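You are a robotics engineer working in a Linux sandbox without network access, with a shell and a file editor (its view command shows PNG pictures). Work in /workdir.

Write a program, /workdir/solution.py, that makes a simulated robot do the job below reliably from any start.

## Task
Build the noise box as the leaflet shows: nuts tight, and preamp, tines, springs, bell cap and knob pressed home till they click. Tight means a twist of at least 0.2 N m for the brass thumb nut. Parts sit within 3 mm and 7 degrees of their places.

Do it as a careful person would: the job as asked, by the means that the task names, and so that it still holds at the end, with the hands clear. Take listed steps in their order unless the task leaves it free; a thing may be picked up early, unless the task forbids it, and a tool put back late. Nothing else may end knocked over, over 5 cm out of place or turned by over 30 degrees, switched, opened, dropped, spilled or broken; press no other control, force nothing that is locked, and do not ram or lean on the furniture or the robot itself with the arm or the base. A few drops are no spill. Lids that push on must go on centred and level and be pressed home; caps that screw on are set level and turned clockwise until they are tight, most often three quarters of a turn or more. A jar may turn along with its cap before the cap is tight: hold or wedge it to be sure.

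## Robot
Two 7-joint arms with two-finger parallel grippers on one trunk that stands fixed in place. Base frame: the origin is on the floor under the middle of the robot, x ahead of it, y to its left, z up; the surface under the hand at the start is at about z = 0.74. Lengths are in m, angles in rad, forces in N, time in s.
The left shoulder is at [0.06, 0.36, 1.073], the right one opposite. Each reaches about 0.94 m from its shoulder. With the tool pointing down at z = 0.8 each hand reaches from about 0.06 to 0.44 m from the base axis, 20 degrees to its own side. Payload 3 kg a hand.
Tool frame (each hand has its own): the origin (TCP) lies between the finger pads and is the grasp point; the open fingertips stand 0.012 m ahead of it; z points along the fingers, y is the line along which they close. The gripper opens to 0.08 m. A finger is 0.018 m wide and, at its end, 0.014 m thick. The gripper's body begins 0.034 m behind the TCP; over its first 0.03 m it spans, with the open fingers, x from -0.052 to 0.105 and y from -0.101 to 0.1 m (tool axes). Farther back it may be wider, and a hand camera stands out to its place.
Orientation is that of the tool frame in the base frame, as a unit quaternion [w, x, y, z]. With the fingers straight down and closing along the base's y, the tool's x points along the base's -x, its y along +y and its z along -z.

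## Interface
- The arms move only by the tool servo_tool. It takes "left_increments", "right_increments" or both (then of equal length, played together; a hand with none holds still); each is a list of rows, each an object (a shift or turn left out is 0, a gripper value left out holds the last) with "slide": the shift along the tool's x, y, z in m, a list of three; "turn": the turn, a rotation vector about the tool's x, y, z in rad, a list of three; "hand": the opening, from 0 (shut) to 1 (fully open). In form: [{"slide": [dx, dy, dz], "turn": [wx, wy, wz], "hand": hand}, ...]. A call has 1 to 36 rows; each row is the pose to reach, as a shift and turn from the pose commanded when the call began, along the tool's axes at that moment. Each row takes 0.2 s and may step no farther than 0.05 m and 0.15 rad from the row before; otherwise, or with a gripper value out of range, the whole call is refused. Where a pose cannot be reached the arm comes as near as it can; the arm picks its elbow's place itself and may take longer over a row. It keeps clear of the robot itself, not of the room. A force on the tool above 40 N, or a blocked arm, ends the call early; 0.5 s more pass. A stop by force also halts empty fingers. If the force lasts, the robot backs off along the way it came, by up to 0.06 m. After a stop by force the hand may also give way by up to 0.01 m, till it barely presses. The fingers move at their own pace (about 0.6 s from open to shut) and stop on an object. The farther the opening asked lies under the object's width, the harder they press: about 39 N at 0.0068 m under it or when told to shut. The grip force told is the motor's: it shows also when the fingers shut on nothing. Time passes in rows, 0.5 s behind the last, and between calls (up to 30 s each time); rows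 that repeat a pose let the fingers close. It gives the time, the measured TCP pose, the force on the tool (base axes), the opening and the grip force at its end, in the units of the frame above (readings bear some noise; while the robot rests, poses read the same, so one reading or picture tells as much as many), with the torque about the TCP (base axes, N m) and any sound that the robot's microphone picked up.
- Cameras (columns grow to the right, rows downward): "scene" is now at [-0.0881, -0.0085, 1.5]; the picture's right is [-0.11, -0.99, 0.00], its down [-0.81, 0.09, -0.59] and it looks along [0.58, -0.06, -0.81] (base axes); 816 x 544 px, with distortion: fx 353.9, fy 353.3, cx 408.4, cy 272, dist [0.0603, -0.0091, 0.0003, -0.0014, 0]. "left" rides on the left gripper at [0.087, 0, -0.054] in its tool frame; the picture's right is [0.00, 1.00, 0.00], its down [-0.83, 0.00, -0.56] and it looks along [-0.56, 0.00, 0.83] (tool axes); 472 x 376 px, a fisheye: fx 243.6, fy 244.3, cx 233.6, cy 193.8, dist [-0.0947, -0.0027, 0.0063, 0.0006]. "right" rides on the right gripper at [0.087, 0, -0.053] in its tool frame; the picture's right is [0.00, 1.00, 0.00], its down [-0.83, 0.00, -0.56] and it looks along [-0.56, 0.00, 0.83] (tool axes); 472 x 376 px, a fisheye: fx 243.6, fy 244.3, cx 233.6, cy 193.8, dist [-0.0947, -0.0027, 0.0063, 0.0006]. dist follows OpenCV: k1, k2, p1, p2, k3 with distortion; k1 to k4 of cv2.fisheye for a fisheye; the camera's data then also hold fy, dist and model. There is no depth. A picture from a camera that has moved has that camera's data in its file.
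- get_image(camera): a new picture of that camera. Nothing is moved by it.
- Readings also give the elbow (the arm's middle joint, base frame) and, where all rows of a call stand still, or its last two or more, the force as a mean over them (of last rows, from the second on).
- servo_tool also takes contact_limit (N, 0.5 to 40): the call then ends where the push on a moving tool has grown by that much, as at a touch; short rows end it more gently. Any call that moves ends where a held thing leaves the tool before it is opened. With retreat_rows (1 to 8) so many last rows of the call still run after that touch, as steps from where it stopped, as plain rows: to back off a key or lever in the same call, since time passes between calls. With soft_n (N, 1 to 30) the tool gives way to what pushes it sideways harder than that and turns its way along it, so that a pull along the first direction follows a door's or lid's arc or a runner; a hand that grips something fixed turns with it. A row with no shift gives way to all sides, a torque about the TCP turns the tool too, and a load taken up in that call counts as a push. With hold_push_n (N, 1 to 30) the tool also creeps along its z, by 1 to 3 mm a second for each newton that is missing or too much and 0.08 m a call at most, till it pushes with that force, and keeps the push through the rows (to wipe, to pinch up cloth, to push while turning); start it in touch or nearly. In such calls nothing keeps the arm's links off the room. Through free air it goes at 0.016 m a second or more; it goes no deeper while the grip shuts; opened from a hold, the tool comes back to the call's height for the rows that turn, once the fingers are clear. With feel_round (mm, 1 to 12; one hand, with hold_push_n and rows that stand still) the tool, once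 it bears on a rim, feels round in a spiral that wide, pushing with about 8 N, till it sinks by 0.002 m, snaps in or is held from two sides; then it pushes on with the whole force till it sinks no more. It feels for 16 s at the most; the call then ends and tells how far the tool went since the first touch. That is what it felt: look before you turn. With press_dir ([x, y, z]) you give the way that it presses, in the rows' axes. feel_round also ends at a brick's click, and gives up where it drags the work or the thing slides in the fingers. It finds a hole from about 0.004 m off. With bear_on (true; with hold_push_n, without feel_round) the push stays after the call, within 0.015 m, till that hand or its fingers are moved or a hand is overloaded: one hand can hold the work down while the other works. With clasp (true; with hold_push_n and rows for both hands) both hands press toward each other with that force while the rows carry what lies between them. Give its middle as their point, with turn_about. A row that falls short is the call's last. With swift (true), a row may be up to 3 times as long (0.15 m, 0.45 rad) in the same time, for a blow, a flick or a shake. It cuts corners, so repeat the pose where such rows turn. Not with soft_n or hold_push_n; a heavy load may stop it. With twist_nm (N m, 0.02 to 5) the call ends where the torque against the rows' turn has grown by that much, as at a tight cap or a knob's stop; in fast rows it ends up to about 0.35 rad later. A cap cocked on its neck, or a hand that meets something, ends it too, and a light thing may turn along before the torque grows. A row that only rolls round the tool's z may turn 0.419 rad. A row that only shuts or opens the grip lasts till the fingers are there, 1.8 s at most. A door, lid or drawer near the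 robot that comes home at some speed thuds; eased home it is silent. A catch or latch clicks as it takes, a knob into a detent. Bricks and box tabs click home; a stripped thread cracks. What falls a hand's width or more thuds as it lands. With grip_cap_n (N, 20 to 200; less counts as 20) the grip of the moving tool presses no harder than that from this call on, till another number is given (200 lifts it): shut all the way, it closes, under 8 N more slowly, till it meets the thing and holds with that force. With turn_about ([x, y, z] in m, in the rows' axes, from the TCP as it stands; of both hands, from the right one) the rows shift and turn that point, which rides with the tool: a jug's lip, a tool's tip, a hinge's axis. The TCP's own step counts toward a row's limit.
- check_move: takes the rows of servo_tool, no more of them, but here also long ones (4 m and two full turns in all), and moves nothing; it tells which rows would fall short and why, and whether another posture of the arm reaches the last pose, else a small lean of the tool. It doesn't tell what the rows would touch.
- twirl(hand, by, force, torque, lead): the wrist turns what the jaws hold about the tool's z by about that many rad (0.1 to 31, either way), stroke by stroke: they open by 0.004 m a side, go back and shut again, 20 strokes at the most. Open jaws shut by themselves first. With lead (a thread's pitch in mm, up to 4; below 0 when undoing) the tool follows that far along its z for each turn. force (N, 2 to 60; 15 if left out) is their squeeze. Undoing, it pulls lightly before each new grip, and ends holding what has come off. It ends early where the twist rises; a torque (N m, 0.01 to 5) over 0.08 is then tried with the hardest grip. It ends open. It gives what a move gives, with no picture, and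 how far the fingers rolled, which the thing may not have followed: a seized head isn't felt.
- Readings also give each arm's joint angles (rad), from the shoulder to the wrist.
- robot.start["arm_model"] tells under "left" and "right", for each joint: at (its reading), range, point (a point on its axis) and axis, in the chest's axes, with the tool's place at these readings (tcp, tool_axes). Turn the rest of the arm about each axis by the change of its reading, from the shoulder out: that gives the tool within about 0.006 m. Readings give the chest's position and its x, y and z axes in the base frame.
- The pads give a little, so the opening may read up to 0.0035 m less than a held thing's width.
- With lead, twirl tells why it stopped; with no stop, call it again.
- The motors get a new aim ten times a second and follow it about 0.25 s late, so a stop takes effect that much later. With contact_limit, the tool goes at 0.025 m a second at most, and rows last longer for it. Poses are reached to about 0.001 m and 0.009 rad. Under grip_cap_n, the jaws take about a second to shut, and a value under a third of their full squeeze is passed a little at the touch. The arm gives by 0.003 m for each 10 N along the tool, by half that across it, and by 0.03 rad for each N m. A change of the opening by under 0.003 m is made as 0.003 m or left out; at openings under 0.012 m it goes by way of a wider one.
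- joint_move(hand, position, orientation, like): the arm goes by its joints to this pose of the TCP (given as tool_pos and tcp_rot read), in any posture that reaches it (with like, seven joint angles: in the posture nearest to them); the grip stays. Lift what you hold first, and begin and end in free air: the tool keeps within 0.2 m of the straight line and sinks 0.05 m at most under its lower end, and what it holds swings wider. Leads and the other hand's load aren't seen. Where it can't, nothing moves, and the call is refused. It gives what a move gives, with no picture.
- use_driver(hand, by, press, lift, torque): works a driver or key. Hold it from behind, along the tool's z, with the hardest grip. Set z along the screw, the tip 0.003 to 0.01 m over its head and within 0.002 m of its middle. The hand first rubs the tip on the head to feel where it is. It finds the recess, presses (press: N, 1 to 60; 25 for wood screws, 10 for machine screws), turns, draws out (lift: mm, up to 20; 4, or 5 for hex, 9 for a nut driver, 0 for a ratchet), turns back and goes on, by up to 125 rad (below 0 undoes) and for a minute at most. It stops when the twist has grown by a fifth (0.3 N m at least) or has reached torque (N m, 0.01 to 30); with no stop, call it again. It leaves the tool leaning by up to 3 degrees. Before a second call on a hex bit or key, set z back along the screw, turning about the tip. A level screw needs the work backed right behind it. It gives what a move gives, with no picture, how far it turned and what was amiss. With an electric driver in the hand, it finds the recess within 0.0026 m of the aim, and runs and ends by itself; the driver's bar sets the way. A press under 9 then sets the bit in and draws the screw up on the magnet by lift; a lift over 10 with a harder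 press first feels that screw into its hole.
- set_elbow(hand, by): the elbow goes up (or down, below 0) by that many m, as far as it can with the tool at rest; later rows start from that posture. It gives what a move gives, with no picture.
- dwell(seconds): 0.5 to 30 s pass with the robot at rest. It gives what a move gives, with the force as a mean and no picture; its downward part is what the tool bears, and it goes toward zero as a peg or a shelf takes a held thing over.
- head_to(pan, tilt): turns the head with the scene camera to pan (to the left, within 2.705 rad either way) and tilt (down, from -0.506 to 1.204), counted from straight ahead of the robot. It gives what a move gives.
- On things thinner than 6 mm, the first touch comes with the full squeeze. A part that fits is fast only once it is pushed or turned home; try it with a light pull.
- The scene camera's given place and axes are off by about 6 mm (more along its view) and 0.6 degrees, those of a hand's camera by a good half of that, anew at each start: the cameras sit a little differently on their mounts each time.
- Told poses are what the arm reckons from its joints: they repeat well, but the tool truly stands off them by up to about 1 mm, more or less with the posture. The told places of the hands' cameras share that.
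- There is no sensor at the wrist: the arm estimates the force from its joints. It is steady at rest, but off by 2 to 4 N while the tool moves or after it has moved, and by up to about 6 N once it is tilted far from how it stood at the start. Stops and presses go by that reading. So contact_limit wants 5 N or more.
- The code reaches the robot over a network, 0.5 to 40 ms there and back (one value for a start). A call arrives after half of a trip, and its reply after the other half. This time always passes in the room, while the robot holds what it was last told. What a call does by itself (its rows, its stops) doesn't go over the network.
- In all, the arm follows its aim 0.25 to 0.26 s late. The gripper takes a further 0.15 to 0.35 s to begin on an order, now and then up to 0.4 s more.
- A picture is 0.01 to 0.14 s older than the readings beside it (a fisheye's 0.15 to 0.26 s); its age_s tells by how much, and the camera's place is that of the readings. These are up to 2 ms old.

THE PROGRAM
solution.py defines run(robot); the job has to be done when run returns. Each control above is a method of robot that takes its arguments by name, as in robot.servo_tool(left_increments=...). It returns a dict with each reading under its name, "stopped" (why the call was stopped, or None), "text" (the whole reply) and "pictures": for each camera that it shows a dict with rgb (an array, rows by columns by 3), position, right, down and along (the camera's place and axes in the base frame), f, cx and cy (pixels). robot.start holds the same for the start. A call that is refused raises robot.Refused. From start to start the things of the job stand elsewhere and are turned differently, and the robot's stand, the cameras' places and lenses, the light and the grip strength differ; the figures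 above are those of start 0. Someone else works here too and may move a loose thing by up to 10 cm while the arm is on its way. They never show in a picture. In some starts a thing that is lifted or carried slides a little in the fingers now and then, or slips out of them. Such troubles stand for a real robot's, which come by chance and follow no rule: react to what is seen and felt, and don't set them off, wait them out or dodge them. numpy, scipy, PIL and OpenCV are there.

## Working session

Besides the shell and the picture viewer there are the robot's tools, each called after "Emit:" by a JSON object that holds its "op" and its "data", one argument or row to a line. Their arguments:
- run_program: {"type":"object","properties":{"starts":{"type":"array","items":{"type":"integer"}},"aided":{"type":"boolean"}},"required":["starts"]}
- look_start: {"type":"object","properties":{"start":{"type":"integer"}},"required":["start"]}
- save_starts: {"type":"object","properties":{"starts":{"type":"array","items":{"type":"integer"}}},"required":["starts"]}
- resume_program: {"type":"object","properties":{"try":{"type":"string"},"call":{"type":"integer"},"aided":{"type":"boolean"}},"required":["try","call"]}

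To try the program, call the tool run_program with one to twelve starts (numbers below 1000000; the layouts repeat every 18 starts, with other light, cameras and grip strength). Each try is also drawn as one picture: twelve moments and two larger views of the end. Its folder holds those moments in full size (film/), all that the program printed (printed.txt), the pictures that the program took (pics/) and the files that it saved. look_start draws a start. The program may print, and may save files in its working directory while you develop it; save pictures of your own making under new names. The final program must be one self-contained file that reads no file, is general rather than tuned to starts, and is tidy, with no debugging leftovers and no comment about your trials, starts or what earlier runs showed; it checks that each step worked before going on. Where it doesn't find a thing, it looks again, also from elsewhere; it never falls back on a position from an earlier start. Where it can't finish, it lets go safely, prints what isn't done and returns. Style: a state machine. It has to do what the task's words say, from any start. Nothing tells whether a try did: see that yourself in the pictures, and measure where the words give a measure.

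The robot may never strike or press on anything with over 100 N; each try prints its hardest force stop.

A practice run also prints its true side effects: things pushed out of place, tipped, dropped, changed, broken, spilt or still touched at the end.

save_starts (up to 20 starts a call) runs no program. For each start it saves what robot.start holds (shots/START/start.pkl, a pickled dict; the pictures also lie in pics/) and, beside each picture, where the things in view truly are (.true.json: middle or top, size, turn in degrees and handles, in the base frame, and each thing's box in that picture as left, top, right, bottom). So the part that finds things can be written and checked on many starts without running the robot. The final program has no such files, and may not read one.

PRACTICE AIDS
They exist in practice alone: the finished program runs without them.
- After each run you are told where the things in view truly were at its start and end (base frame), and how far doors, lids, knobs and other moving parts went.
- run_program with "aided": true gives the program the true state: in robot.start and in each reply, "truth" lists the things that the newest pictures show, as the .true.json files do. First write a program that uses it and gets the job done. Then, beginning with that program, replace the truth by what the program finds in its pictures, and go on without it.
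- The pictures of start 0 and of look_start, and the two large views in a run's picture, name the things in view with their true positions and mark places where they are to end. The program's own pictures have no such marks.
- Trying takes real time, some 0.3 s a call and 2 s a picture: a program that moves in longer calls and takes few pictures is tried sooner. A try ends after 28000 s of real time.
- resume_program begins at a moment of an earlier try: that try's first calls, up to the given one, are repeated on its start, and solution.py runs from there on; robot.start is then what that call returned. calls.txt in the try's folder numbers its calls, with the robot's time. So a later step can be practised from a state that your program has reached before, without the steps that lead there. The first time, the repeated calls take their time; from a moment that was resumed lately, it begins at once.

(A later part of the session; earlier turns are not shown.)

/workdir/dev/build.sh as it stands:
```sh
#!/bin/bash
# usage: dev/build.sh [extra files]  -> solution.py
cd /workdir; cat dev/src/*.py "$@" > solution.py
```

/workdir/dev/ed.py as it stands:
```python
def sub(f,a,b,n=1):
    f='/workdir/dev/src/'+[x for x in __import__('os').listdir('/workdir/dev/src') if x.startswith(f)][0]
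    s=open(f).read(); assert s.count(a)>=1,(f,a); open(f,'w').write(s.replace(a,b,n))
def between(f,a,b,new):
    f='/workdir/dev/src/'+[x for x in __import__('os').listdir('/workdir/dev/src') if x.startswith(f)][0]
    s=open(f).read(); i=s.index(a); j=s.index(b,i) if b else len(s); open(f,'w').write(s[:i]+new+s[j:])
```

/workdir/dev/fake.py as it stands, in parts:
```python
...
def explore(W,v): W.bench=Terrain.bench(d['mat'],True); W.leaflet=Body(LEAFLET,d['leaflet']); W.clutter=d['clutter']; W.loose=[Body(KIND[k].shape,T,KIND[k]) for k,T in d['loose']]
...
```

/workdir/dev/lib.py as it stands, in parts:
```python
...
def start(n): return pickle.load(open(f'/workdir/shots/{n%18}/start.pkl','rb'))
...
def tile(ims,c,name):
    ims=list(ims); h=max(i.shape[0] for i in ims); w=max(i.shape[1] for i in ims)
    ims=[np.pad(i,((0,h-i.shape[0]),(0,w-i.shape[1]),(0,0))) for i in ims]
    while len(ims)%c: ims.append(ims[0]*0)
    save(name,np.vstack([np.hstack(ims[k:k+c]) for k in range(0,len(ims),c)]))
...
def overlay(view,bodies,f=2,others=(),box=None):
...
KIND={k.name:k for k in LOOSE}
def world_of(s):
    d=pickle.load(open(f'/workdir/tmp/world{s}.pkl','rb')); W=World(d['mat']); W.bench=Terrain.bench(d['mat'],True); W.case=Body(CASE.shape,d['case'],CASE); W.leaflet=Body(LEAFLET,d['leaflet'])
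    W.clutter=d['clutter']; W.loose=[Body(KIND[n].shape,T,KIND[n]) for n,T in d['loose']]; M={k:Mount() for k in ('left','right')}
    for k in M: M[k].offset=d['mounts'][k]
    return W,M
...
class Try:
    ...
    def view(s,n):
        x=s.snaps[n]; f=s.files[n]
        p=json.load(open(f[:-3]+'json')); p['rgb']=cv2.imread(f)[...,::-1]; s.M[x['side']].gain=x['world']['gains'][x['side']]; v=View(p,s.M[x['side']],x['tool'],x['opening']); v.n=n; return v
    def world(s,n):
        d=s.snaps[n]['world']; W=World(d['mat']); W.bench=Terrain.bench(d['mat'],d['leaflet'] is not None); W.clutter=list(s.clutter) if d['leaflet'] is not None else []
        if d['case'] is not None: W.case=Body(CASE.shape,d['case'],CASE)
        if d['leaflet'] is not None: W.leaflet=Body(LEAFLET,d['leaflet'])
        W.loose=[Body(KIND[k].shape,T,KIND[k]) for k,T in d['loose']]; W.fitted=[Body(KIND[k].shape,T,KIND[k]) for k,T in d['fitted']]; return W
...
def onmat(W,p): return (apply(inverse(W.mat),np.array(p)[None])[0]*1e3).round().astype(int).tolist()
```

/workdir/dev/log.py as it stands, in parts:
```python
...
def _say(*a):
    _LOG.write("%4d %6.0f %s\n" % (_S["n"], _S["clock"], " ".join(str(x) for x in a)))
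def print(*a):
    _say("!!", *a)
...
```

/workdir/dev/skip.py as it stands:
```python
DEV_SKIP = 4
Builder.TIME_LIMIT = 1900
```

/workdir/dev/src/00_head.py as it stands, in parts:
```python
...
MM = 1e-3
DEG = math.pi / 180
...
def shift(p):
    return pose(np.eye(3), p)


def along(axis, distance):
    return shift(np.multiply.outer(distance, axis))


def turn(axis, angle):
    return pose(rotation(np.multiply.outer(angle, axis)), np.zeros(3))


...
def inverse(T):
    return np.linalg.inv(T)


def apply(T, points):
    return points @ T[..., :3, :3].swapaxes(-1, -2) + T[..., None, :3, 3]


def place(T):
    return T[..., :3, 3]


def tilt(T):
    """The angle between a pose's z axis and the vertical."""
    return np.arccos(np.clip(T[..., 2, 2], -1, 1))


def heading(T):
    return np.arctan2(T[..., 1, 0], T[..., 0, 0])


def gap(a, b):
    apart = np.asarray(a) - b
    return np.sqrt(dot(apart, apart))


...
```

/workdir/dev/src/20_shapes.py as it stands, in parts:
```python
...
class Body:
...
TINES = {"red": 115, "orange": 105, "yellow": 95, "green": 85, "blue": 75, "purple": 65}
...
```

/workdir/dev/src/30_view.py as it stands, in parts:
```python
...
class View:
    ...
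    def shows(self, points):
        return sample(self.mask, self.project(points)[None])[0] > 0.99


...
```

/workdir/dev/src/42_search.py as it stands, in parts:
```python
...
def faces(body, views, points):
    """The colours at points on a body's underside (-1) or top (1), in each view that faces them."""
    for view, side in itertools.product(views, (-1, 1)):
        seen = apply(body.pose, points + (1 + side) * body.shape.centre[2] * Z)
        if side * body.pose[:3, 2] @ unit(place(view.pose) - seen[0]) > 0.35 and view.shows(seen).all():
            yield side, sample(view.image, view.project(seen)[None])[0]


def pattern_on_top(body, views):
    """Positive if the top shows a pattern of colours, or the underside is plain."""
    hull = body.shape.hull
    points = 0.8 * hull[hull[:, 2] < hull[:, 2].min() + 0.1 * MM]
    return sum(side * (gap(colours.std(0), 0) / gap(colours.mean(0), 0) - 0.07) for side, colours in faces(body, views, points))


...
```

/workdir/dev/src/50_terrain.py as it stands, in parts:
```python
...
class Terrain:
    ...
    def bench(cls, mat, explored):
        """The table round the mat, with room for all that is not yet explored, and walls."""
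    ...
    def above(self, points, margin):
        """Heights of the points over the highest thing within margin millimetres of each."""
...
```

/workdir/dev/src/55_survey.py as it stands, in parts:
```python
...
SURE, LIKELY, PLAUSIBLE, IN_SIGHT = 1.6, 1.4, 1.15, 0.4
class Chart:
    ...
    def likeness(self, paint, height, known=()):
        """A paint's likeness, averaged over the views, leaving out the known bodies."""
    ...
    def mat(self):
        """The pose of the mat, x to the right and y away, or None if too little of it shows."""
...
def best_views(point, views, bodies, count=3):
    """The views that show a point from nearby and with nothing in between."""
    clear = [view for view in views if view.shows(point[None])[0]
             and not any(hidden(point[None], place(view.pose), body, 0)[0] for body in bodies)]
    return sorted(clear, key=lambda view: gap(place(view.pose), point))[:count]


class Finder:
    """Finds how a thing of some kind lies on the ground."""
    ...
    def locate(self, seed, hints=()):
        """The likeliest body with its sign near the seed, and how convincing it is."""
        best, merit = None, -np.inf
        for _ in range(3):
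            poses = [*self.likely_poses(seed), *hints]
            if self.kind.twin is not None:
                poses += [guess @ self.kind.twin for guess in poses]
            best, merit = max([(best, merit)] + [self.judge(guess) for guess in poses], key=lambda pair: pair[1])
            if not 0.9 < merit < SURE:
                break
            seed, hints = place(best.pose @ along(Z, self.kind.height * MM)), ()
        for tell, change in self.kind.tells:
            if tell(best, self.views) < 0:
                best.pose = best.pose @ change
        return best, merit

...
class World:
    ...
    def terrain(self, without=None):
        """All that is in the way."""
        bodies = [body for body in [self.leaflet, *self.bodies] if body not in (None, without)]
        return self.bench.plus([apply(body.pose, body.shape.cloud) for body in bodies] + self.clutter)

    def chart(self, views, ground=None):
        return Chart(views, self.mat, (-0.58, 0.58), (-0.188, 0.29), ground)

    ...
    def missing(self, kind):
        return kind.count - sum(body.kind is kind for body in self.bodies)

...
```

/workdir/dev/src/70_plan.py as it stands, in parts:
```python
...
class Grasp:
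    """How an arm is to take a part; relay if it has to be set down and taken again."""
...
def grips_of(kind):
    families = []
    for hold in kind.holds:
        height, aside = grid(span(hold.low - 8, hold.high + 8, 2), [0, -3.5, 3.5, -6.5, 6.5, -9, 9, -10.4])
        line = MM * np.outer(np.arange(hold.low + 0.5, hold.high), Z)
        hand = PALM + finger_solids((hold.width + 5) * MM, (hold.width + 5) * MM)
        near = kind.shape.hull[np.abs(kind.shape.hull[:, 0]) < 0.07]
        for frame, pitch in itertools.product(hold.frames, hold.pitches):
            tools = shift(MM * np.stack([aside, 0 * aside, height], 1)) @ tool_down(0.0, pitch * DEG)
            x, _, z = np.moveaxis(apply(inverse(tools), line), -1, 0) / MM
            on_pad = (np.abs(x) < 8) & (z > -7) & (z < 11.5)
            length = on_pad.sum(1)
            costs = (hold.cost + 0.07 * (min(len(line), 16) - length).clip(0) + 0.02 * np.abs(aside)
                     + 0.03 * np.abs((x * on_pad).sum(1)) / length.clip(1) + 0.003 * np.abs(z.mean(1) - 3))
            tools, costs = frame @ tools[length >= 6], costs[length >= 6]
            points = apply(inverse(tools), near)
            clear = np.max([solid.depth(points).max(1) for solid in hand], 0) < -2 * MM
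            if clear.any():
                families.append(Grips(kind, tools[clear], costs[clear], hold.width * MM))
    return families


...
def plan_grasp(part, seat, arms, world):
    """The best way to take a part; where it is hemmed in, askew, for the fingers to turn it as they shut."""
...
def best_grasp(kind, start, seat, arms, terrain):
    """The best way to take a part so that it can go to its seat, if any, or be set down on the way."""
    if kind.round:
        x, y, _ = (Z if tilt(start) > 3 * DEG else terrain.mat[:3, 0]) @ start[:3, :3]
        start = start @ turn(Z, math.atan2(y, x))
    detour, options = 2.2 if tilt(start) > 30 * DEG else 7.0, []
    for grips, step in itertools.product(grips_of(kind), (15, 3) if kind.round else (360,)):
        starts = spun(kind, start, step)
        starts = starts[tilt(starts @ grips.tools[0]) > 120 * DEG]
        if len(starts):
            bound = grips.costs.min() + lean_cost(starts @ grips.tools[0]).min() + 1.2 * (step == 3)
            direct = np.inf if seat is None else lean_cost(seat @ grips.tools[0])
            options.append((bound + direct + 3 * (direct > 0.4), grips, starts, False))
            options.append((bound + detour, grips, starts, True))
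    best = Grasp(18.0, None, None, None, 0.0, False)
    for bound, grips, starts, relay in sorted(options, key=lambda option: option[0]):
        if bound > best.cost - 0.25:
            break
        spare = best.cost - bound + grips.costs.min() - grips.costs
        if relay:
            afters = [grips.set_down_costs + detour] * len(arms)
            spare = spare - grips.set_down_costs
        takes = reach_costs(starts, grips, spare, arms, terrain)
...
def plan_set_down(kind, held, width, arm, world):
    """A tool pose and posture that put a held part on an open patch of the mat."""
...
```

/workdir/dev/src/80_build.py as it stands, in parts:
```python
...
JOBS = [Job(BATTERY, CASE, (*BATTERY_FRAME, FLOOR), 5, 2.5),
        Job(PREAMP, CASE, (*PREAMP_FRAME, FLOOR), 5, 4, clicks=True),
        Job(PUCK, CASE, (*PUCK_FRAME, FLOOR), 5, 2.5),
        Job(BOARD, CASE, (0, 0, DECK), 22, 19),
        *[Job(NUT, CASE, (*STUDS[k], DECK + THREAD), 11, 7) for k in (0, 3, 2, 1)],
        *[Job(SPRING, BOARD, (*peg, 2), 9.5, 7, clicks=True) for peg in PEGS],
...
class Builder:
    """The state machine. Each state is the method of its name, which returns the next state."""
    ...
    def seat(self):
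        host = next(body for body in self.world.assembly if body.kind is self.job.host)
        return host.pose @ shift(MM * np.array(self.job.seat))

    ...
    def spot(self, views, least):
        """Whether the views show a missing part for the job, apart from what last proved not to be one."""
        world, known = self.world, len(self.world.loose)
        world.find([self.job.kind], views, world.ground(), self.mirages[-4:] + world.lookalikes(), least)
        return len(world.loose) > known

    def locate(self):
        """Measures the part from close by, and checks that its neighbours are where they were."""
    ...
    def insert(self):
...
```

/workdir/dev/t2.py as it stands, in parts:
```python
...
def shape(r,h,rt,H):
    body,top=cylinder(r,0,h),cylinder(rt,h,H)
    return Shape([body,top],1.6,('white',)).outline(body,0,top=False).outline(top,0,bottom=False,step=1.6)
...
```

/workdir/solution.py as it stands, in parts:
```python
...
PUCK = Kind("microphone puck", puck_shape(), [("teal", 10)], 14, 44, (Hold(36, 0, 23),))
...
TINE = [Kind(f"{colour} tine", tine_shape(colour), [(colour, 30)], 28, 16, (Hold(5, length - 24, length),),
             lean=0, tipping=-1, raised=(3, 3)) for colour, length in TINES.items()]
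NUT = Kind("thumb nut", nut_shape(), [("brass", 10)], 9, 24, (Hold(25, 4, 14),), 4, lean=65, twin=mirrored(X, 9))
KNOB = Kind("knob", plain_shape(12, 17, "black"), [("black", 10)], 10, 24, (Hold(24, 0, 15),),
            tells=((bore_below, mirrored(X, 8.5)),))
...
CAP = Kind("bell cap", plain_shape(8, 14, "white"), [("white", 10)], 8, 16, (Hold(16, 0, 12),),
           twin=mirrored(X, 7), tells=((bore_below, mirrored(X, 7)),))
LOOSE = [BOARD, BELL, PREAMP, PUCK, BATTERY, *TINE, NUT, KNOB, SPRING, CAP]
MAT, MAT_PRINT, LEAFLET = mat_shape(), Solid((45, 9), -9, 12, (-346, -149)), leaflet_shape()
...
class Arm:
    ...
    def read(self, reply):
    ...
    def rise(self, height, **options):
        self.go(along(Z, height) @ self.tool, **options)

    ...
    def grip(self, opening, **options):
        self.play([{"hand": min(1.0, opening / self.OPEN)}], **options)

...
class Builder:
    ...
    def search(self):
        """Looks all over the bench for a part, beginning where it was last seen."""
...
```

```bash
cd /workdir && cat dev/t5.py dev/t_surv4.py dev/t_loc.py dev/t_tine.py dev/t_crop.py; nproc; free -g
```

```text
from lib import *
import re
for k in (BATTERY,PREAMP,PUCK,KNOB):
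  out=[]
  for d in sorted(glob.glob('/workdir/runs/02[4]*')+glob.glob('/workdir/runs/01[78]*')):
    try: t=Try(os.path.basename(d))
    except Exception: continue
    ns=[n for n,x in t.snaps.items() if JOBS[x['job']].kind is k and x['state'] in('LOCATE','PICK') and n in t.files][:3]
    if len(ns)<3: continue
    b=Body(k.shape,t.snaps[ns[2]]['part'],k); hull=k.shape.hull; pts=0.8*hull[hull[:,2]<hull[:,2].min()+1e-4]
    out+=['%.2f'%(gap(c.std(0),0)/gap(c.mean(0),0)) for s,c in faces(b,[t.view(n) for n in ns[:2]],pts)]
  print(k.name,len(pts),*sorted(out))
# survey of every layout from stored pictures -> tmp/world(900+layout).pkl, compared with the truth of shots/
from lib import *
import time
for k in map(int,sys.argv[1:]):
    W,V,M=survey_of(SRC[k]); W.loose=[]; W.clutter=[]; t0=time.time(); W.explore(V); bad=[]
    truth=[q for f in glob.glob(f'/workdir/shots/{k}/pics/*.true.json') for q in (lambda d:d if isinstance(d,list) else d.get('things',[]))(json.load(open(f)))]
    for b in W.loose:
        key=b.kind.name if b.kind in TINE else b.kind.name.split()[-1]; T=[q for q in truth if key in q['name'] and b.kind is not CAP]
        if T:
            q=min(T,key=lambda q:gap(q['centre'],b.centre))
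            if gap(q['centre'],b.centre)>.004 or abs(q['tilt']-tilt(b.pose)/DEG)>12: bad.append('%s %.0fmm t%.0f/%d'%(key,gap(q['centre'],b.centre)*1e3,tilt(b.pose)/DEG,q['tilt']))
    pickle.dump(dict(mat=W.mat,case=W.case.pose,leaflet=W.leaflet.pose,clutter=W.clutter[:1],loose=[(b.kind.name,b.pose) for b in W.loose],mounts={s:M[s].offset for s in M}),open('/workdir/tmp/world%d.pkl'%(900+k),'wb'))
    print(k,'%.0fs'%(time.time()-t0),len(truth),'missing',[k.name for k in LOOSE if W.missing(k)],bad,[(b.kind.name[-4:],onmat(W,b.centre),round(tilt(b.pose)/DEG)) for b in W.loose if b.kind in(KNOB,CAP)],flush=True)
from lib import *
# re-runs LOCATE for one kind on recorded tries:  t_loc.py kind try...
import re
k=KIND[sys.argv[1]]; ims=[]
for name in sys.argv[2:]:
    t=Try(name); seen=0; out=[]
    for l in open(t.dir+'/log.txt'):
        m=re.search(r'locate '+k.name+r'\((-?\d+),(-?\d+),(-?\d+)\)t(\d+) m([\d.]+).* v \[(\d+), (\d+)\]',l)
        if not m or float(m.group(5))<1.05 or int(m.group(6))>int(m.group(7)) or seen>=5: continue
        ns=[int(m.group(6)),int(m.group(7))]
        if not all(n in t.files for n in ns): continue
        seen+=1; W=t.world(ns[1]); V=[t.view(n) for n in ns]; P=t.snaps[ns[1]]['part']; others=[b for b in W.bodies if b.kind is not k]
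        b,mer=Finder(k,W.ground(),V,others).locate(place(P@along(Z,k.height*MM)),[P]); out.append('%s t%s m%s -> t%.0f m%.2f'%(ns[0],m.group(4),m.group(5),tilt(b.pose)/DEG,mer))
        F=min(3.5,42e-3/k.shape.radius*1.05); im=np.vstack([overlay(v,[b],F,box=(b.centre,62)) for v in V]).copy(); cv2.putText(im,'%s %.0f %.2f'%(name[-3:],tilt(b.pose)/DEG,mer),(1,12),0,.42,(255,255,0)); ims.append(im)
    print(name,' | '.join(out),flush=True)
tile(ims,14,'a.png')
from lib import *
import time
class R:
    class Refused(Exception): pass
    def __init__(s,n): s.start=start(n)
rng=np.random.default_rng(int(sys.argv[1]))
for trial in range(int(sys.argv[2])):
    s=900+rng.integers(18); W,M=world_of(s); B=Builder(R(s)); B.world=W; k=rng.integers(6)
    for a in B.arms: a.q=a.parking
    while B.job.kind is not TINE[k]:
        job=B.job; p=[b for b in W.loose if b.kind is job.kind]
        if p: W.loose.remove(p[0])
        W.fitted.append(Body(job.kind.shape,B.seat@along(Z,-0.006*(job.kind is NUT)),job.kind)); B.jobs.pop(0)
    p=[b for b in W.loose if b.kind is TINE[k]][0]; L=TINES[p.kind.name.split()[0]]; ter=W.terrain(without=p); g0=plan_grasp(p,B.seat,B.arms,W)
    while True:
        x,y=rng.uniform(.14,.4),rng.uniform(-.03,.19); yaw=rng.uniform(0,360)
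        T=W.mat@shift([x,y,0])@turn(Z,yaw*DEG)@turn(Y,math.pi/2+math.atan(5/(L-40)))@along(Z,-.04)
        T=along(Z,-W.bench.above(apply(T,p.shape.cloud),0).min())@T
        if ter.above(apply(T,p.shape.cloud),2).min()>-1e-4: break
    p.pose=T; t0=time.time(); g=plan_grasp(p,B.seat,B.arms,W)
    f=lambda g,P:None if g is None else '%s c%.1f w%.0f lean %.0f/%.0f at %s %s'%(g.arm.side,g.cost,g.width*1e3,180-tilt(g.tool)/DEG,180-tilt(inverse(P)@g.tool)/DEG,(place(inverse(P)@g.tool)*1e3).round(),'RELAY'*g.relay)
    print(s,p.kind.name,'(%.2f %.2f) yaw %.0f'%(x,y,yaw),f(g,T),'%.0fs'%(time.time()-t0),'| rack c%.1f'%g0.cost,flush=True)
from lib import *
# usage: t_crop.py kind  try:n,n,n ...   crops round the loose/held body of that kind: plain and with overlay
ims=[]
for a in sys.argv[2:]:
    name,ns=a.split(':'); t=Try(name); keys=list(t.snaps)
    for n in map(int,ns.split(',')):
        W=t.world(n); v=t.view(n); x=t.snaps[n]; k=KIND[sys.argv[1]]
        later=t.snaps[keys[min(keys.index(n)+(2 if x['state']=='LOCATE' and t.snaps[keys[keys.index(n)+1]]['state']=='LOCATE' else 1 if x['state']=='LOCATE' else 0),len(keys)-1)]]
        b=t.held(n) or Body(k.shape,later['part'] if later['part'] is not None else x['part'],k)
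        f=4 if k.size<30 else 2.5; r=105
        A=np.ascontiguousarray(overlay(v,[],f,box=(b.centre,r))); B=overlay(v,[b],f,box=(b.centre,r)); cv2.putText(A,'%s %d'%(name[-3:],n),(3,14),0,.5,(255,255,0)); ims.append(np.vstack([A,B]))
tile(ims,8,'a.png')
2
               total        used        free      shared  buff/cache   available
Mem:               3           0           3           0           0           3
Swap:              0           0           0
```

```bash
cd /workdir && export OMP_NUM_THREADS=1 OPENBLAS_NUM_THREADS=1 && cat > dev/t6.py <<'E'
from lib import *
ims=[]
k=PUCK
for d in sorted(glob.glob('/workdir/runs/02[4]*')+glob.glob('/workdir/runs/01[78]*')):
    try: t=Try(os.path.basename(d))
    except Exception: continue
    ns=[n for n,x in t.snaps.items() if JOBS[x['job']].kind is k and x['state'] in('LOCATE','PICK') and n in t.files][:3]
    if len(ns)<3: continue
    b=Body(k.shape,t.snaps[ns[2]]['part'],k); hull=k.shape.hull; pts=0.8*hull[hull[:,2]<hull[:,2].min()+1e-4]
    for n in ns[:2]:
        v=t.view(n); r=[(s,gap(c.std(0),0)/gap(c.mean(0),0)) for s,c in faces(b,[v],pts)]
        im=np.ascontiguousarray(overlay(v,[],2,box=(b.centre,70))); cv2.putText(im,'%s %s'%(d[-3:],' '.join('%d:%.2f'%x for x in r)),(1,12),0,.42,(255,255,0)); ims.append(im)
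tile(ims,10,'a.png')
E
cd dev && python t6.py
```

```text
(no output)
```

View /workdir/tmp/a.png

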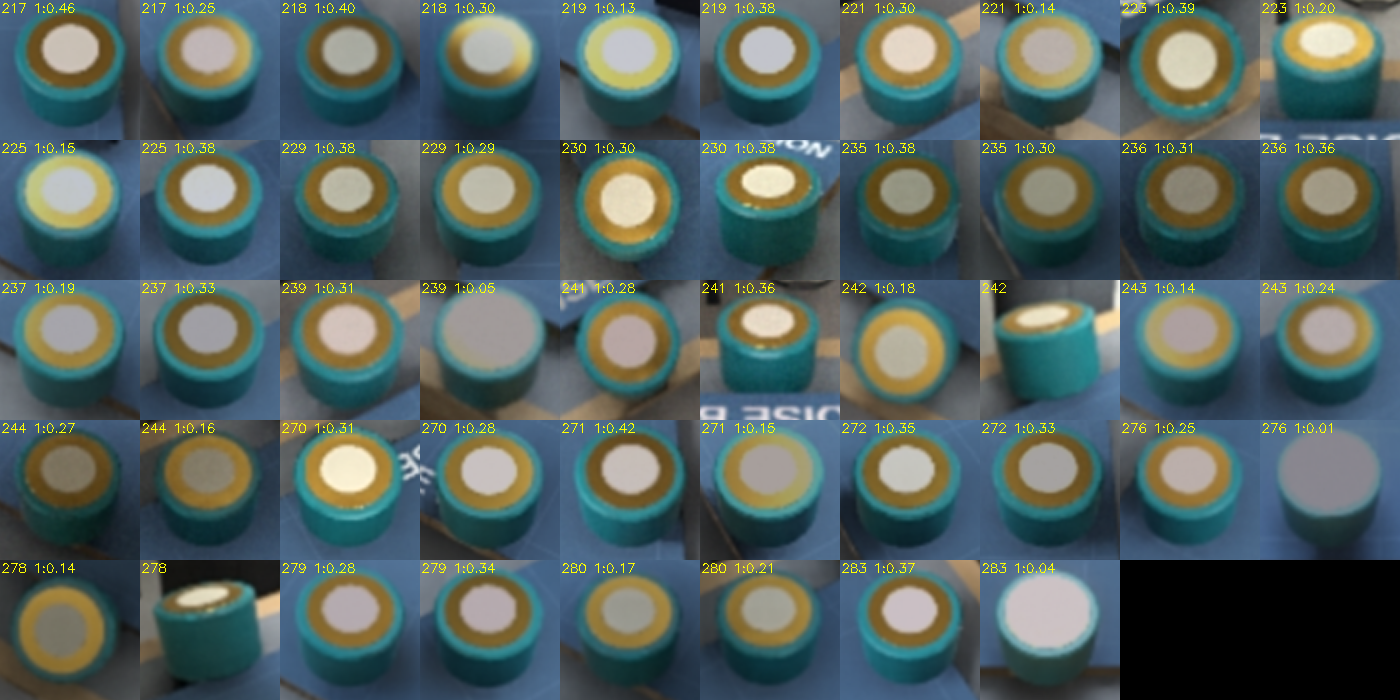

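```bash
cd /workdir && export OMP_NUM_THREADS=1 OPENBLAS_NUM_THREADS=1 && python - <<'E'
import sys; sys.path.insert(0,'dev')
from ed import *
between('42','def pattern_on_top','def bore_below','''def pattern_on_top(body, views):
    """Positive if the top shows a pattern of colours, or the underside only the body's paint."""
    hull, total = body.shape.hull, 0.0
    for side, colours in faces(body, views, 0.8 * hull[hull[:, 2] < hull[:, 2].min() + 0.1 * MM]):
        painted = likeness(colours[None], body.shape.colours[0]).mean()
        total += side * (gap(colours.std(0), 0) / gap(colours.mean(0), 0) - 0.08 * painted)
    return total


''')
E
(time python dev/fake.py 904) 2>&1 | tail -5 &
cat > dev/t_leaf2.py <<'E'
from lib import *
import time
ims=[]
for d in sorted(glob.glob('/workdir/runs/024*')):
    t=Try(os.path.basename(d))
    later=[n for n,x in t.snaps.items() if x['state']!='SURVEY']
    if not later: continue
    V=[t.view(n) for n,x in t.snaps.items() if x['state']=='SURVEY' and n in t.files]
    W=t.world(min(later)); old=W.leaflet.pose; W.loose=[]; W.clutter=[]; t0=time.time(); W.explore(V); bad=[]
    truth={}
    for n,x in t.snaps.items():
        if x['state']=='SURVEY':
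            for q in x['truth']: truth[(q['name'],tuple(q['centre']))]=q
    truth=list(truth.values())
    for b in W.loose:
        key=b.kind.name if b.kind in TINE else b.kind.name.split()[-1]; T=[q for q in truth if key in q['name'] and b.kind is not CAP]
        if T:
            q=min(T,key=lambda q:gap(q['centre'],b.centre))
            if gap(q['centre'],b.centre)>.004 or abs(q['tilt']-tilt(b.pose)/DEG)>12: bad.append('%s %.0fmm t%.0f/%d'%(key,gap(q['centre'],b.centre)*1e3,tilt(b.pose)/DEG,q['tilt']))
    h=lambda T:round(float(heading(inverse(W.mat)@T)/DEG))
    print(d[-3:],'%.0fs'%(time.time()-t0),len(V),'leaf',onmat(W,place(old))[:2],h(old),'->',onmat(W,place(W.leaflet.pose))[:2],h(W.leaflet.pose),'missing',[k.name for k in LOOSE if W.missing(k)],bad,[(b.kind.name[-4:],onmat(W,b.centre),round(tilt(b.pose)/DEG)) for b in W.loose if b.kind in(KNOB,CAP)],flush=True)
    v=max(V,key=lambda v:v.shows(apply(W.leaflet.pose,LEAFLET.hull[::200])).sum()); ims.append(overlay(v,[W.leaflet],0.8))
tile(ims,4,'a.png')
E
cd dev && python t_leaf2.py; wait; tail -3 /tmp/fake/log.txt; grep -c '!!' /tmp/fake/log.txt; grep calib /tmp/fake/log.txt
```

```text
270 49s 22 leaf [-16, 262] 1 -> [-15, 265] 0 missing [] [] [('knob', [368, 45, 9], 0), (' cap', [223, -174, 1], 45)]
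left 0 skipped None troubles  cpu 56 mem 199

real	0m56.527s
user	0m55.458s
sys	0m0.251s
271 17s 22 leaf [-129, 196] 24 -> [19, 290] 11 missing [] [] [('knob', [425, -104, 2], 91), (' cap', [369, -140, 9], 0)]
272 55s 23 leaf [3, 258] -1 -> [5, 260] -1 missing [] ['nut 5mm t90/90'] [('knob', [348, -142, 9], 0), (' cap', [-191, 20, 10], 85)]
276 28s 24 leaf [-1, 280] 1 -> [-2, 285] 1 missing ['battery'] [] [('knob', [98, -139, 8], 0), (' cap', [371, 201, 0], 0)]
278 72s 23 leaf [31, 255] 7 -> [33, 258] 7 missing [] ['spring 5mm t92/92'] [('knob', [345, 62, 8], 0), (' cap', [477, 45, 0], 0)]
279 32s 23 leaf [31, 231] 1 -> [31, 232] 1 missing [] [] [('knob', [233, -180, 0], 0), (' cap', [204, 10, 9], 0)]
280 16s 22 leaf [24, 260] 1 -> [24, 261] 1 missing [] ['nut 2mm t0/16'] [('knob', [368, -148, 8], 0), (' cap', [468, -9, 0], 0)]
283 50s 22 leaf [-21, 248] 2 -> [-21, 250] 2 missing [] [] [('knob', [211, 206, -1], 0), (' cap', [299, 197, 1], 170)]
 836      0   VERIFY
 836      0   FINISH
 838      0 !! The noise box is built.
1
```

```bash
cd /workdir && grep -h -E "seen (batt|bell cap)|missing|locate (batt|bell cap)" runs/024_start276/log.txt runs/024_start270/log.txt runs/024_start283/log.txt; cat dev/t_dbg.py | head -30
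```

```text
  86    103     seen battery(-104,-171,6)t41
  86    103     seen bell cap(372,201,-2)t0
  86    103     missing []
  93    142     locate battery(-104,-171,5)t40 m2.02 err(-0.2,-0.7,-0.5) t40/40 v [89, 93]
 867   1379     locate bell cap(371,201,-2)t0 m1.41  v [864, 867]
 879   1398     locate bell cap(377,206,-2)t0 m0.14  v [876, 879]
 879   1398     locate bell cap(334,262,-2)t0 m1.80  v [879, 876]
 886   1409     locate bell cap(334,262,-2)t0 m1.25  v [883, 886]
 892   1423     locate bell cap(334,262,-2)t0 m1.49  v [883, 886, 889, 892]
  72     80     seen battery(-265,-118,9)t0
  72     80     seen bell cap(224,-169,-2)t0
  72     80     missing []
  78    112     locate battery(-264,-118,8)t0 m2.34 err(-0.8,-1.0,0.4) t0/0 v [75, 78]
  73     83     seen battery(-341,-47,9)t0
  73     83     seen bell cap(301,196,3)t160
  73     83     missing []
  80    125     locate battery(-341,-47,8)t0 m2.14 err(-0.8,0.2,0.3) t0/0 v [77, 80]
 874   1340     locate bell cap(300,195,3)t156 m1.73  v [871, 874]
 894   1372     locate bell cap(305,-22,6)t0 m1.62  v [891, 894]
 910   1397     locate bell cap(306,-24,9)t92 m2.01  v [907, 910]
 931   1430     locate bell cap(346,-27,9)t180 m2.19  v [928, 931]
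 950   1462     locate bell cap(341,-27,7)t0 m1.64  v [947, 950]
 966   1486     locate bell cap(341,-28,6)t0 m1.61  v [963, 966]
 982   1510     locate bell cap(339,-30,8)t89 m1.67  v [979, 982]
1002   1542     locate bell cap(348,-28,7)t0 m2.01  v [999, 1002]
from lib import *
ims=[]
for a in sys.argv[1:]:
    s,n=a.split(':'); s=int(s); L=logs(RUNS[s]); W,M=world_of(s); V=views_of(L,M,('survey',))+[views_of(L,M,('calib',),k)[0] for k in M]; kind=[k for k in LOOSE if n in k.name][0]
    W.loose=[b for b in W.loose if LOOSE.index(b.kind)<LOOSE.index(kind)]; ch=W.chart(V,W.bench); txt=[]; row=[]
    for seed in ch.spot(kind,[W.leaflet,W.case,*W.loose],kind.count+3):
        near=best_views(seed,V,W.bodies)
        if not near: txt.append('noview'); continue
        F=Finder(kind,W.bench,near,W.bodies); b,m=F.locate(seed); txt.append('%s %.2f odd %.2f t%.0f'%((apply(inverse(W.mat),seed[None])[0,:2]*1e3).round(0),m,F.oddness(b.pose[None])[0],tilt(b.pose)/DEG))
        f=3 if b.shape.radius<.05 else 0.6; row.append(np.vstack([overlay(v,[b],f,box=(b.centre,70)) for v in (near+near)[:2]]))
    print(a,' | '.join(txt)); ims+=(row+[row[0]*0]*7)[:min(7,kind.count+3)]
tile(ims,10,'a.png')
```

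```bash
cd /workdir/dev && export OMP_NUM_THREADS=1 OPENBLAS_NUM_THREADS=1 && cat > t_dbg2.py <<'E'
from lib import *
# t_dbg2.py try kind : seeds and merits in the survey
t=Try(sys.argv[1]); kind=KIND[sys.argv[2]]
later=[n for n,x in t.snaps.items() if x['state']!='SURVEY']
V=[t.view(n) for n,x in t.snaps.items() if x['state']=='SURVEY' and n in t.files]
W=t.world(min(later)); W.loose=[b for b in W.loose if LOOSE.index(b.kind)<LOOSE.index(kind)]; ch=W.chart(V,W.bench); ims=[]
for seed in ch.spot(kind,kind.signs,[W.leaflet,W.case,*W.loose],kind.count+4):
    near=best_views(seed,V,W.bodies); txt=[]
    if not near: print('noview'); continue
    for _ in range(4):
        F=Finder(kind,W.bench,near,W.bodies); b,m=F.locate(seed); txt.append('%.2f t%.0f'%(m,tilt(b.pose)/DEG))
    print(onmat(W,seed),[v.n for v in near],txt); ims.append(np.vstack([overlay(v,[b],3,box=(b.centre,90)) for v in (near*3)[:3]]))
tile(ims,8,'a.png')
E
python t_dbg2.py 024_start276 battery
```

```text
[-93, -186, 3] [16, 13, 70] ['0.88 t0', '1.89 t41', '1.89 t41', '1.89 t41']
[190, 4, 12] [22, 44, 86] ['0.80 t89', '0.90 t94', '1.17 t91', '0.99 t90']
[2, -153, 12] [16, 70, 77] ['0.88 t37', '0.84 t40', '0.89 t41', '0.80 t40']
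[227, -131, 12] [48, 51, 16] ['0.71 t86', '0.64 t92', '0.71 t87', '0.66 t92']
```

View /workdir/tmp/a.png

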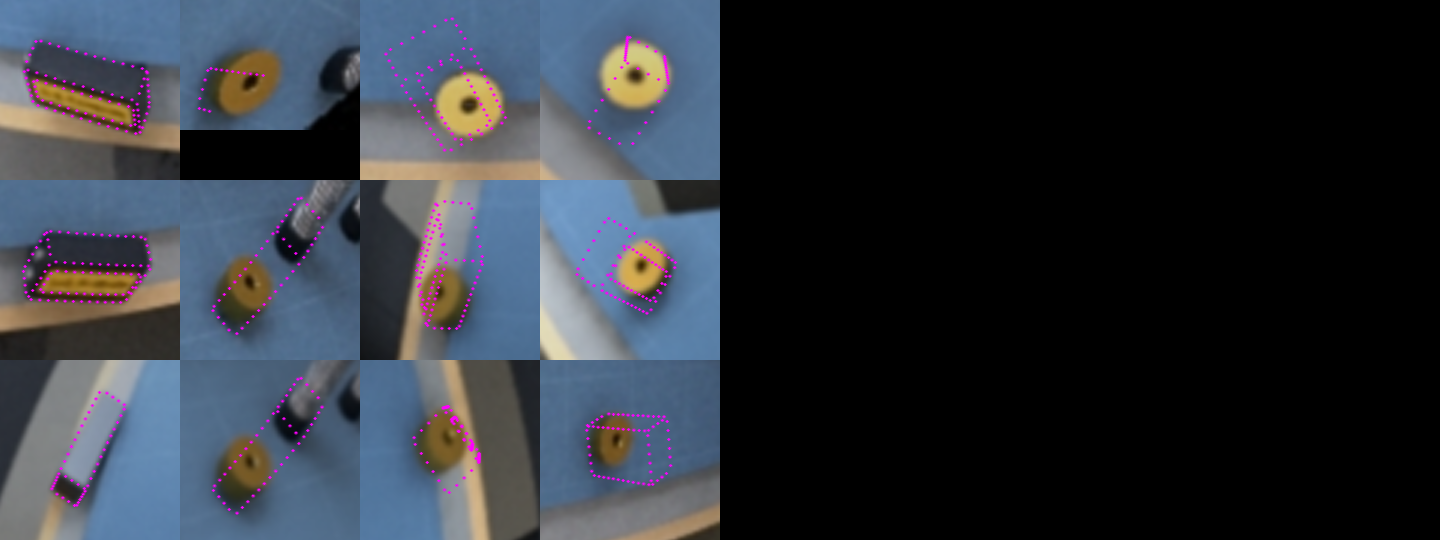

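```bash
cd /workdir && export OMP_NUM_THREADS=1 OPENBLAS_NUM_THREADS=1 && python - <<'E'
import sys; sys.path.insert(0,'dev')
from ed import *
sub('55','if not 0.9 < merit < SURE:','if not 0.8 < merit < SURE:')
E
cd dev && cat > t_tine3.py <<'E'
from lib import *
import time
class R:
    class Refused(Exception): pass
    def __init__(s,n): s.start=start(n)
rng=np.random.default_rng(int(sys.argv[1]))
def settle(p,T,L,W):
    # lying on collar and tip
    d=T[:3,2]*[1,1,0]; yaw=math.atan2(d[1],d[0]); c=place(T@along(Z,.04))
    T=shift(c)@turn(Z,yaw)@turn(Y,math.pi/2+math.atan(5/(L-40)))@along(Z,-.04)
    return along(Z,-W.bench.above(apply(T,p.shape.cloud),0).min())@T
f=lambda g,P:None if g is None else '%s c%.1f w%.0f lean %.0f/%.0f at %s %s'%(g.arm.side,g.cost,g.width*1e3,180-tilt(g.tool)/DEG,180-tilt(inverse(P)@g.tool)/DEG,(place(inverse(P)@g.tool)*1e3).round(),'RELAY'*g.relay)
for trial in range(int(sys.argv[2])):
    s=900+rng.integers(18); W,M=world_of(s); B=Builder(R(s)); B.world=W; k=rng.integers(6)
    for a in B.arms: a.q=a.parking
    while B.job.kind is not TINE[k]:
        job=B.job; p=[b for b in W.loose if b.kind is job.kind]
        if p: W.loose.remove(p[0])
        W.fitted.append(Body(job.kind.shape,B.seat@along(Z,-0.006*(job.kind is NUT)),job.kind)); B.jobs.pop(0)
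    p=[b for b in W.loose if b.kind is TINE[k]][0]; L=TINES[p.kind.name.split()[0]]; ter=W.terrain(without=p)
    while True:
        x,y=rng.uniform(.14,.4),rng.uniform(-.03,.19); yaw=rng.uniform(0,360)
        T=settle(p,W.mat@shift([x,y,0])@turn(Z,yaw*DEG)@turn(Y,math.pi/2)@along(Z,-.04),L,W)
        if ter.above(apply(T,p.shape.cloud),2).min()>-1e-4: break
    print(s,p.kind.name)
    for hop in range(3):
        p.pose=T; t0=time.time(); g=plan_grasp(p,B.seat,B.arms,W)
        print('   ',onmat(W,p.centre),'yaw %.0f'%(heading(inverse(W.mat)@T@turn(Y,-90*DEG))/DEG),f(g,T),'%.0fs'%(time.time()-t0),flush=True)
        if g is None or not g.relay: break
        W.loose.remove(p); held=inverse(g.tool)@T; g.arm.tool=g.tool
        c,tool,q=plan_set_down(p.kind,held,g.width,g.arm,W); W.loose.append(p)
        if c==np.inf: print('    no set down'); break
        T=settle(p,tool@held,L,W)
E
python t_tine3.py 1 4 & python t_tine3.py 2 4 > /tmp/o2.txt; wait; cat /tmp/o2.txt
```

```text
908 green tine
    [389, 1, 7] yaw -18 right c8.7 w5 lean 4/100 at [-9.  0. 75.] RELAY 5s
    [315, -74, 7] yaw 60 right c9.6 w5 lean 4/100 at [-10.   0.  67.] RELAY 1s
    [345, -47, 7] yaw 60 right c9.6 w5 lean 4/100 at [-10.   0.  67.] RELAY 2s
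904 orange tine
    [283, -36, 6] yaw -89 right c10.4 w5 lean 4/90 at [-10.   0.  79.] RELAY 5s
    [203, -103, 6] yaw 30 right c10.2 w5 lean 4/90 at [-10.   0.  79.] RELAY 2s
    [203, -76, 6] yaw 30 right c10.2 w5 lean 4/90 at [-10.  -0.  79.] RELAY 2s
915 green tine
    [256, 1, 7] yaw 145 right c9.9 w5 lean 4/100 at [-10.  -0.  67.] RELAY 2s
    [-231, -83, 7] yaw -180 right c9.5 w5 lean 4/100 at [-10.   0.  67.] RELAY 2s
    [-311, 120, 7] yaw 90 left c9.5 w5 lean 4/100 at [-10.   0.  67.] RELAY 2s
916 orange tine
    [278, 183, -3] yaw -14 None 4s
915 orange tine
    [275, 8, 6] yaw 156 right c10.9 w15 lean 4/90 at [-9.  0. 24.] RELAY 5s
    [-235, -110, 6] yaw -180 right c10.1 w5 lean 4/90 at [-10.   0.  79.] RELAY 2s
    [-281, -123, 6] yaw -90 right c6.5 w5 lean 44/50 at [ -9.   0. 105.]  1s
912 blue tine
    [317, 54, 8] yaw 67 right c10.9 w15 lean 2/100 at [-9.  0. 22.] RELAY 4s
    [-230, -83, 8] yaw 180 right c9.2 w5 lean 2/100 at [-10.   0.  51.] RELAY 1s
    [-230, -83, 8] yaw 180 right c9.2 w5 lean 2/100 at [-10.   0.  51.] RELAY 2s
905 yellow tine
    [326, -2, 7] yaw 38 right c10.2 w5 lean 5/100 at [-10.   0.  71.] RELAY 5s
    [-174, -110, 7] yaw 180 right c9.9 w5 lean 5/90 at [-10.   0.  71.] RELAY 2s
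    [-204, -110, 7] yaw 180 right c9.9 w5 lean 5/90 at [-10.   0.  71.] RELAY 2s
917 orange tine
    [295, 58, 6] yaw -174 right c12.1 w15 lean 14/80 at [-10.  -0.  40.] RELAY 2s
    [333, -99, 6] yaw 120 right c10.1 w5 lean 52/42 at [-10.   0.  54.]  2s
```

```bash
cd /workdir && export OMP_NUM_THREADS=1 OPENBLAS_NUM_THREADS=1 && python - <<'E'
import sys; sys.path.insert(0,'dev')
from ed import *
sub('70','-9, 9, -10.4])','-9, 9, -10.4, -11.3])')
sub('70','frame @ tools[length >= 6], costs[length >= 6]','frame @ tools[length >= 5], costs[length >= 5]')
E
cd dev; python t_tine3.py 1 4 & python t_tine3.py 2 4 > /tmp/o2.txt; wait; cat /tmp/o2.txt
```

```text
908 green tine
    [389, 1, 7] yaw -18 right c8.7 w5 lean 4/100 at [-9.  0. 75.] RELAY 6s
    [315, -74, 7] yaw 60 right c9.3 w5 lean 6/90 at [-11.   0.  69.] RELAY 3s
    [345, -47, 7] yaw 60 right c9.3 w5 lean 6/90 at [-11.   0.  69.] RELAY 3s
904 orange tine
    [283, -36, 6] yaw -89 right c9.6 w5 lean 4/90 at [-11.   0.  89.] RELAY 4s
    [203, -103, 6] yaw 30 right c9.3 w5 lean 4/90 at [-11.  -0.  89.] RELAY 2s
    [203, -76, 6] yaw 30 right c9.4 w5 lean 4/90 at [-11.  -0.  89.] RELAY 2s
915 green tine
    [256, 1, 7] yaw 145 right c9.9 w5 lean 4/100 at [-10.  -0.  67.] RELAY 2s
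    [-231, -83, 7] yaw -180 right c9.3 w5 lean 6/90 at [-11.   0.  69.] RELAY 2s
    [-311, 120, 7] yaw 90 left c9.3 w5 lean 6/90 at [-11.   0.  69.] RELAY 3s
916 orange tine
    [278, 183, -3] yaw -14 None 4s
915 orange tine
    [275, 8, 6] yaw 156 right c10.9 w15 lean 4/90 at [-9.  0. 24.] RELAY 5s
    [-235, -110, 6] yaw -180 right c9.3 w5 lean 4/90 at [-11.   0.  89.] RELAY 3s
    [-281, -123, 6] yaw -90 right c6.5 w5 lean 44/50 at [ -9.   0. 105.]  1s
912 blue tine
    [317, 54, 8] yaw 67 right c10.9 w15 lean 2/100 at [-9.  0. 22.] RELAY 4s
    [-230, -83, 8] yaw 180 right c9.2 w5 lean 2/100 at [-10.   0.  51.] RELAY 1s
    [-230, -83, 8] yaw 180 right c9.2 w5 lean 2/100 at [-10.   0.  51.] RELAY 2s
905 yellow tine
    [326, -2, 7] yaw 38 right c10.1 w5 lean 5/90 at [-11.   0.  69.] RELAY 5s
    [-174, -110, 7] yaw 180 right c9.3 w5 lean 5/90 at [-11.   0.  79.] RELAY 3s
    [-204, -110, 7] yaw 180 right c9.3 w5 lean 5/90 at [-11.   0.  79.] RELAY 2s
917 orange tine
    [295, 58, 6] yaw -174 right c12.1 w15 lean 14/80 at [-10.  -0.  40.] RELAY 1s
    [333, -99, 6] yaw 120 right c9.3 w5 lean 4/90 at [-11.   0.  89.] RELAY 2s
    [333, -99, 6] yaw 120 right c9.3 w5 lean 4/90 at [-11.   0.  89.] RELAY 2s
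```

```bash
cd /workdir && export OMP_NUM_THREADS=1 OPENBLAS_NUM_THREADS=1 && python - <<'E'
import sys; sys.path.insert(0,'dev')
from ed import *
sub('70','2.2 if tilt(start) > 30 * DEG else 7.0','2.2 if tilt(start) > 30 * DEG and kind.tipping > 0 else 7.0')
sub('70','Grasp(18.0,','Grasp(21.0,')
E
cd dev; python t_tine3.py 1 4 & python t_tine3.py 2 4 > /tmp/o2.txt; wait; cat /tmp/o2.txt
```

```text
908 green tine
    [389, 1, 7] yaw -18 right c13.5 w5 lean 4/100 at [-9.  0. 75.] RELAY 7s
    [315, -74, 7] yaw 60 right c10.4 w5 lean 52/44 at [-11.   0.  56.]  2s
904 orange tine
    [283, -36, 6] yaw -89 right c14.4 w5 lean 4/90 at [-11.   0.  89.] RELAY 5s
    [233, -103, 6] yaw 30 right c9.6 w5 lean 48/46 at [-11.  -0.  62.]  2s
915 green tine
    [256, 1, 7] yaw 145 right c14.7 w5 lean 4/100 at [-10.  -0.  67.] RELAY 2s
    [-172, -110, 7] yaw -180 right c10.6 w5 lean 52/44 at [-11.   0.  56.]  2s
916 orange tine
    [278, 183, -3] yaw -14 None 3s
915 orange tine
    [275, 8, 6] yaw 156 right c15.7 w15 lean 4/90 at [-9.  0. 24.] RELAY 6s
    [-235, -110, 6] yaw -180 right c10.0 w5 lean 44/50 at [-11.   0.  60.]  2s
912 blue tine
    [317, 54, 8] yaw 67 right c15.7 w15 lean 2/100 at [-9.  0. 22.] RELAY 4s
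    [-259, -83, 8] yaw 180 right c14.0 w5 lean 2/100 at [-10.   0.  51.] RELAY 3s
    [-259, -110, 8] yaw 180 right c14.0 w5 lean 2/100 at [-10.   0.  51.] RELAY 4s
905 yellow tine
    [326, -2, 7] yaw 38 right c14.9 w5 lean 5/90 at [-11.   0.  69.] RELAY 4s
    [-174, -110, 7] yaw 180 right c10.1 w5 lean 49/46 at [-11.   0.  60.]  2s
917 orange tine
    [295, 58, 6] yaw -174 right c16.9 w15 lean 14/80 at [-10.  -0.  40.] RELAY 1s
    [45, -123, 6] yaw -90 left c6.8 w5 lean 44/50 at [ -9.   0. 105.]  1s
```

```bash
cd /workdir && export OMP_NUM_THREADS=1 OPENBLAS_NUM_THREADS=1 && cat > dev/drop.py <<'E'

# ---- development: lets go of some parts in the air, to practise the recovery
import os as _os, re as _re
_m = _re.search(r"start(\d+)", _os.getcwd()); _start = int(_m.group(1)) if _m else 0
_DROPS = {1: [0, 8], 2: [1, 17], 3: [2, 3, 12], 4: [0, 5], 5: [1, 9, 13], 7: [2, 6, 18], 11: [3, 10, 14], 12: [0, 1, 2], 14: [3, 7, 17], 15: [1, 8, 19], 16: [2, 11], 17: [0, 3, 18]}.get(_start % 18, [])
_carry = Builder.carry
def _dropping(B):
    k = JOBS.index(B.job)
    if k in _DROPS:
        _DROPS.remove(k); h = np.random.default_rng(_start + k).uniform(0.005, 0.08)
        B.arm.rise(h); B.arm.grip(B.width + 0.02); B.arm.grip(0.0); _say("    DROPPED from %.0f" % (h * 1e3 + 30))
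    return _carry(B)
Builder.carry = _dropping
Builder.TIME_LIMIT = 2100
E
python dev/fake.py 903 | tail -2; dev/build.sh dev/log.py dev/skip.py dev/drop.py; python -c "import ast;ast.parse(open('solution.py').read())"
```

```text
left 0 skipped None troubles  cpu 53 mem 198
```

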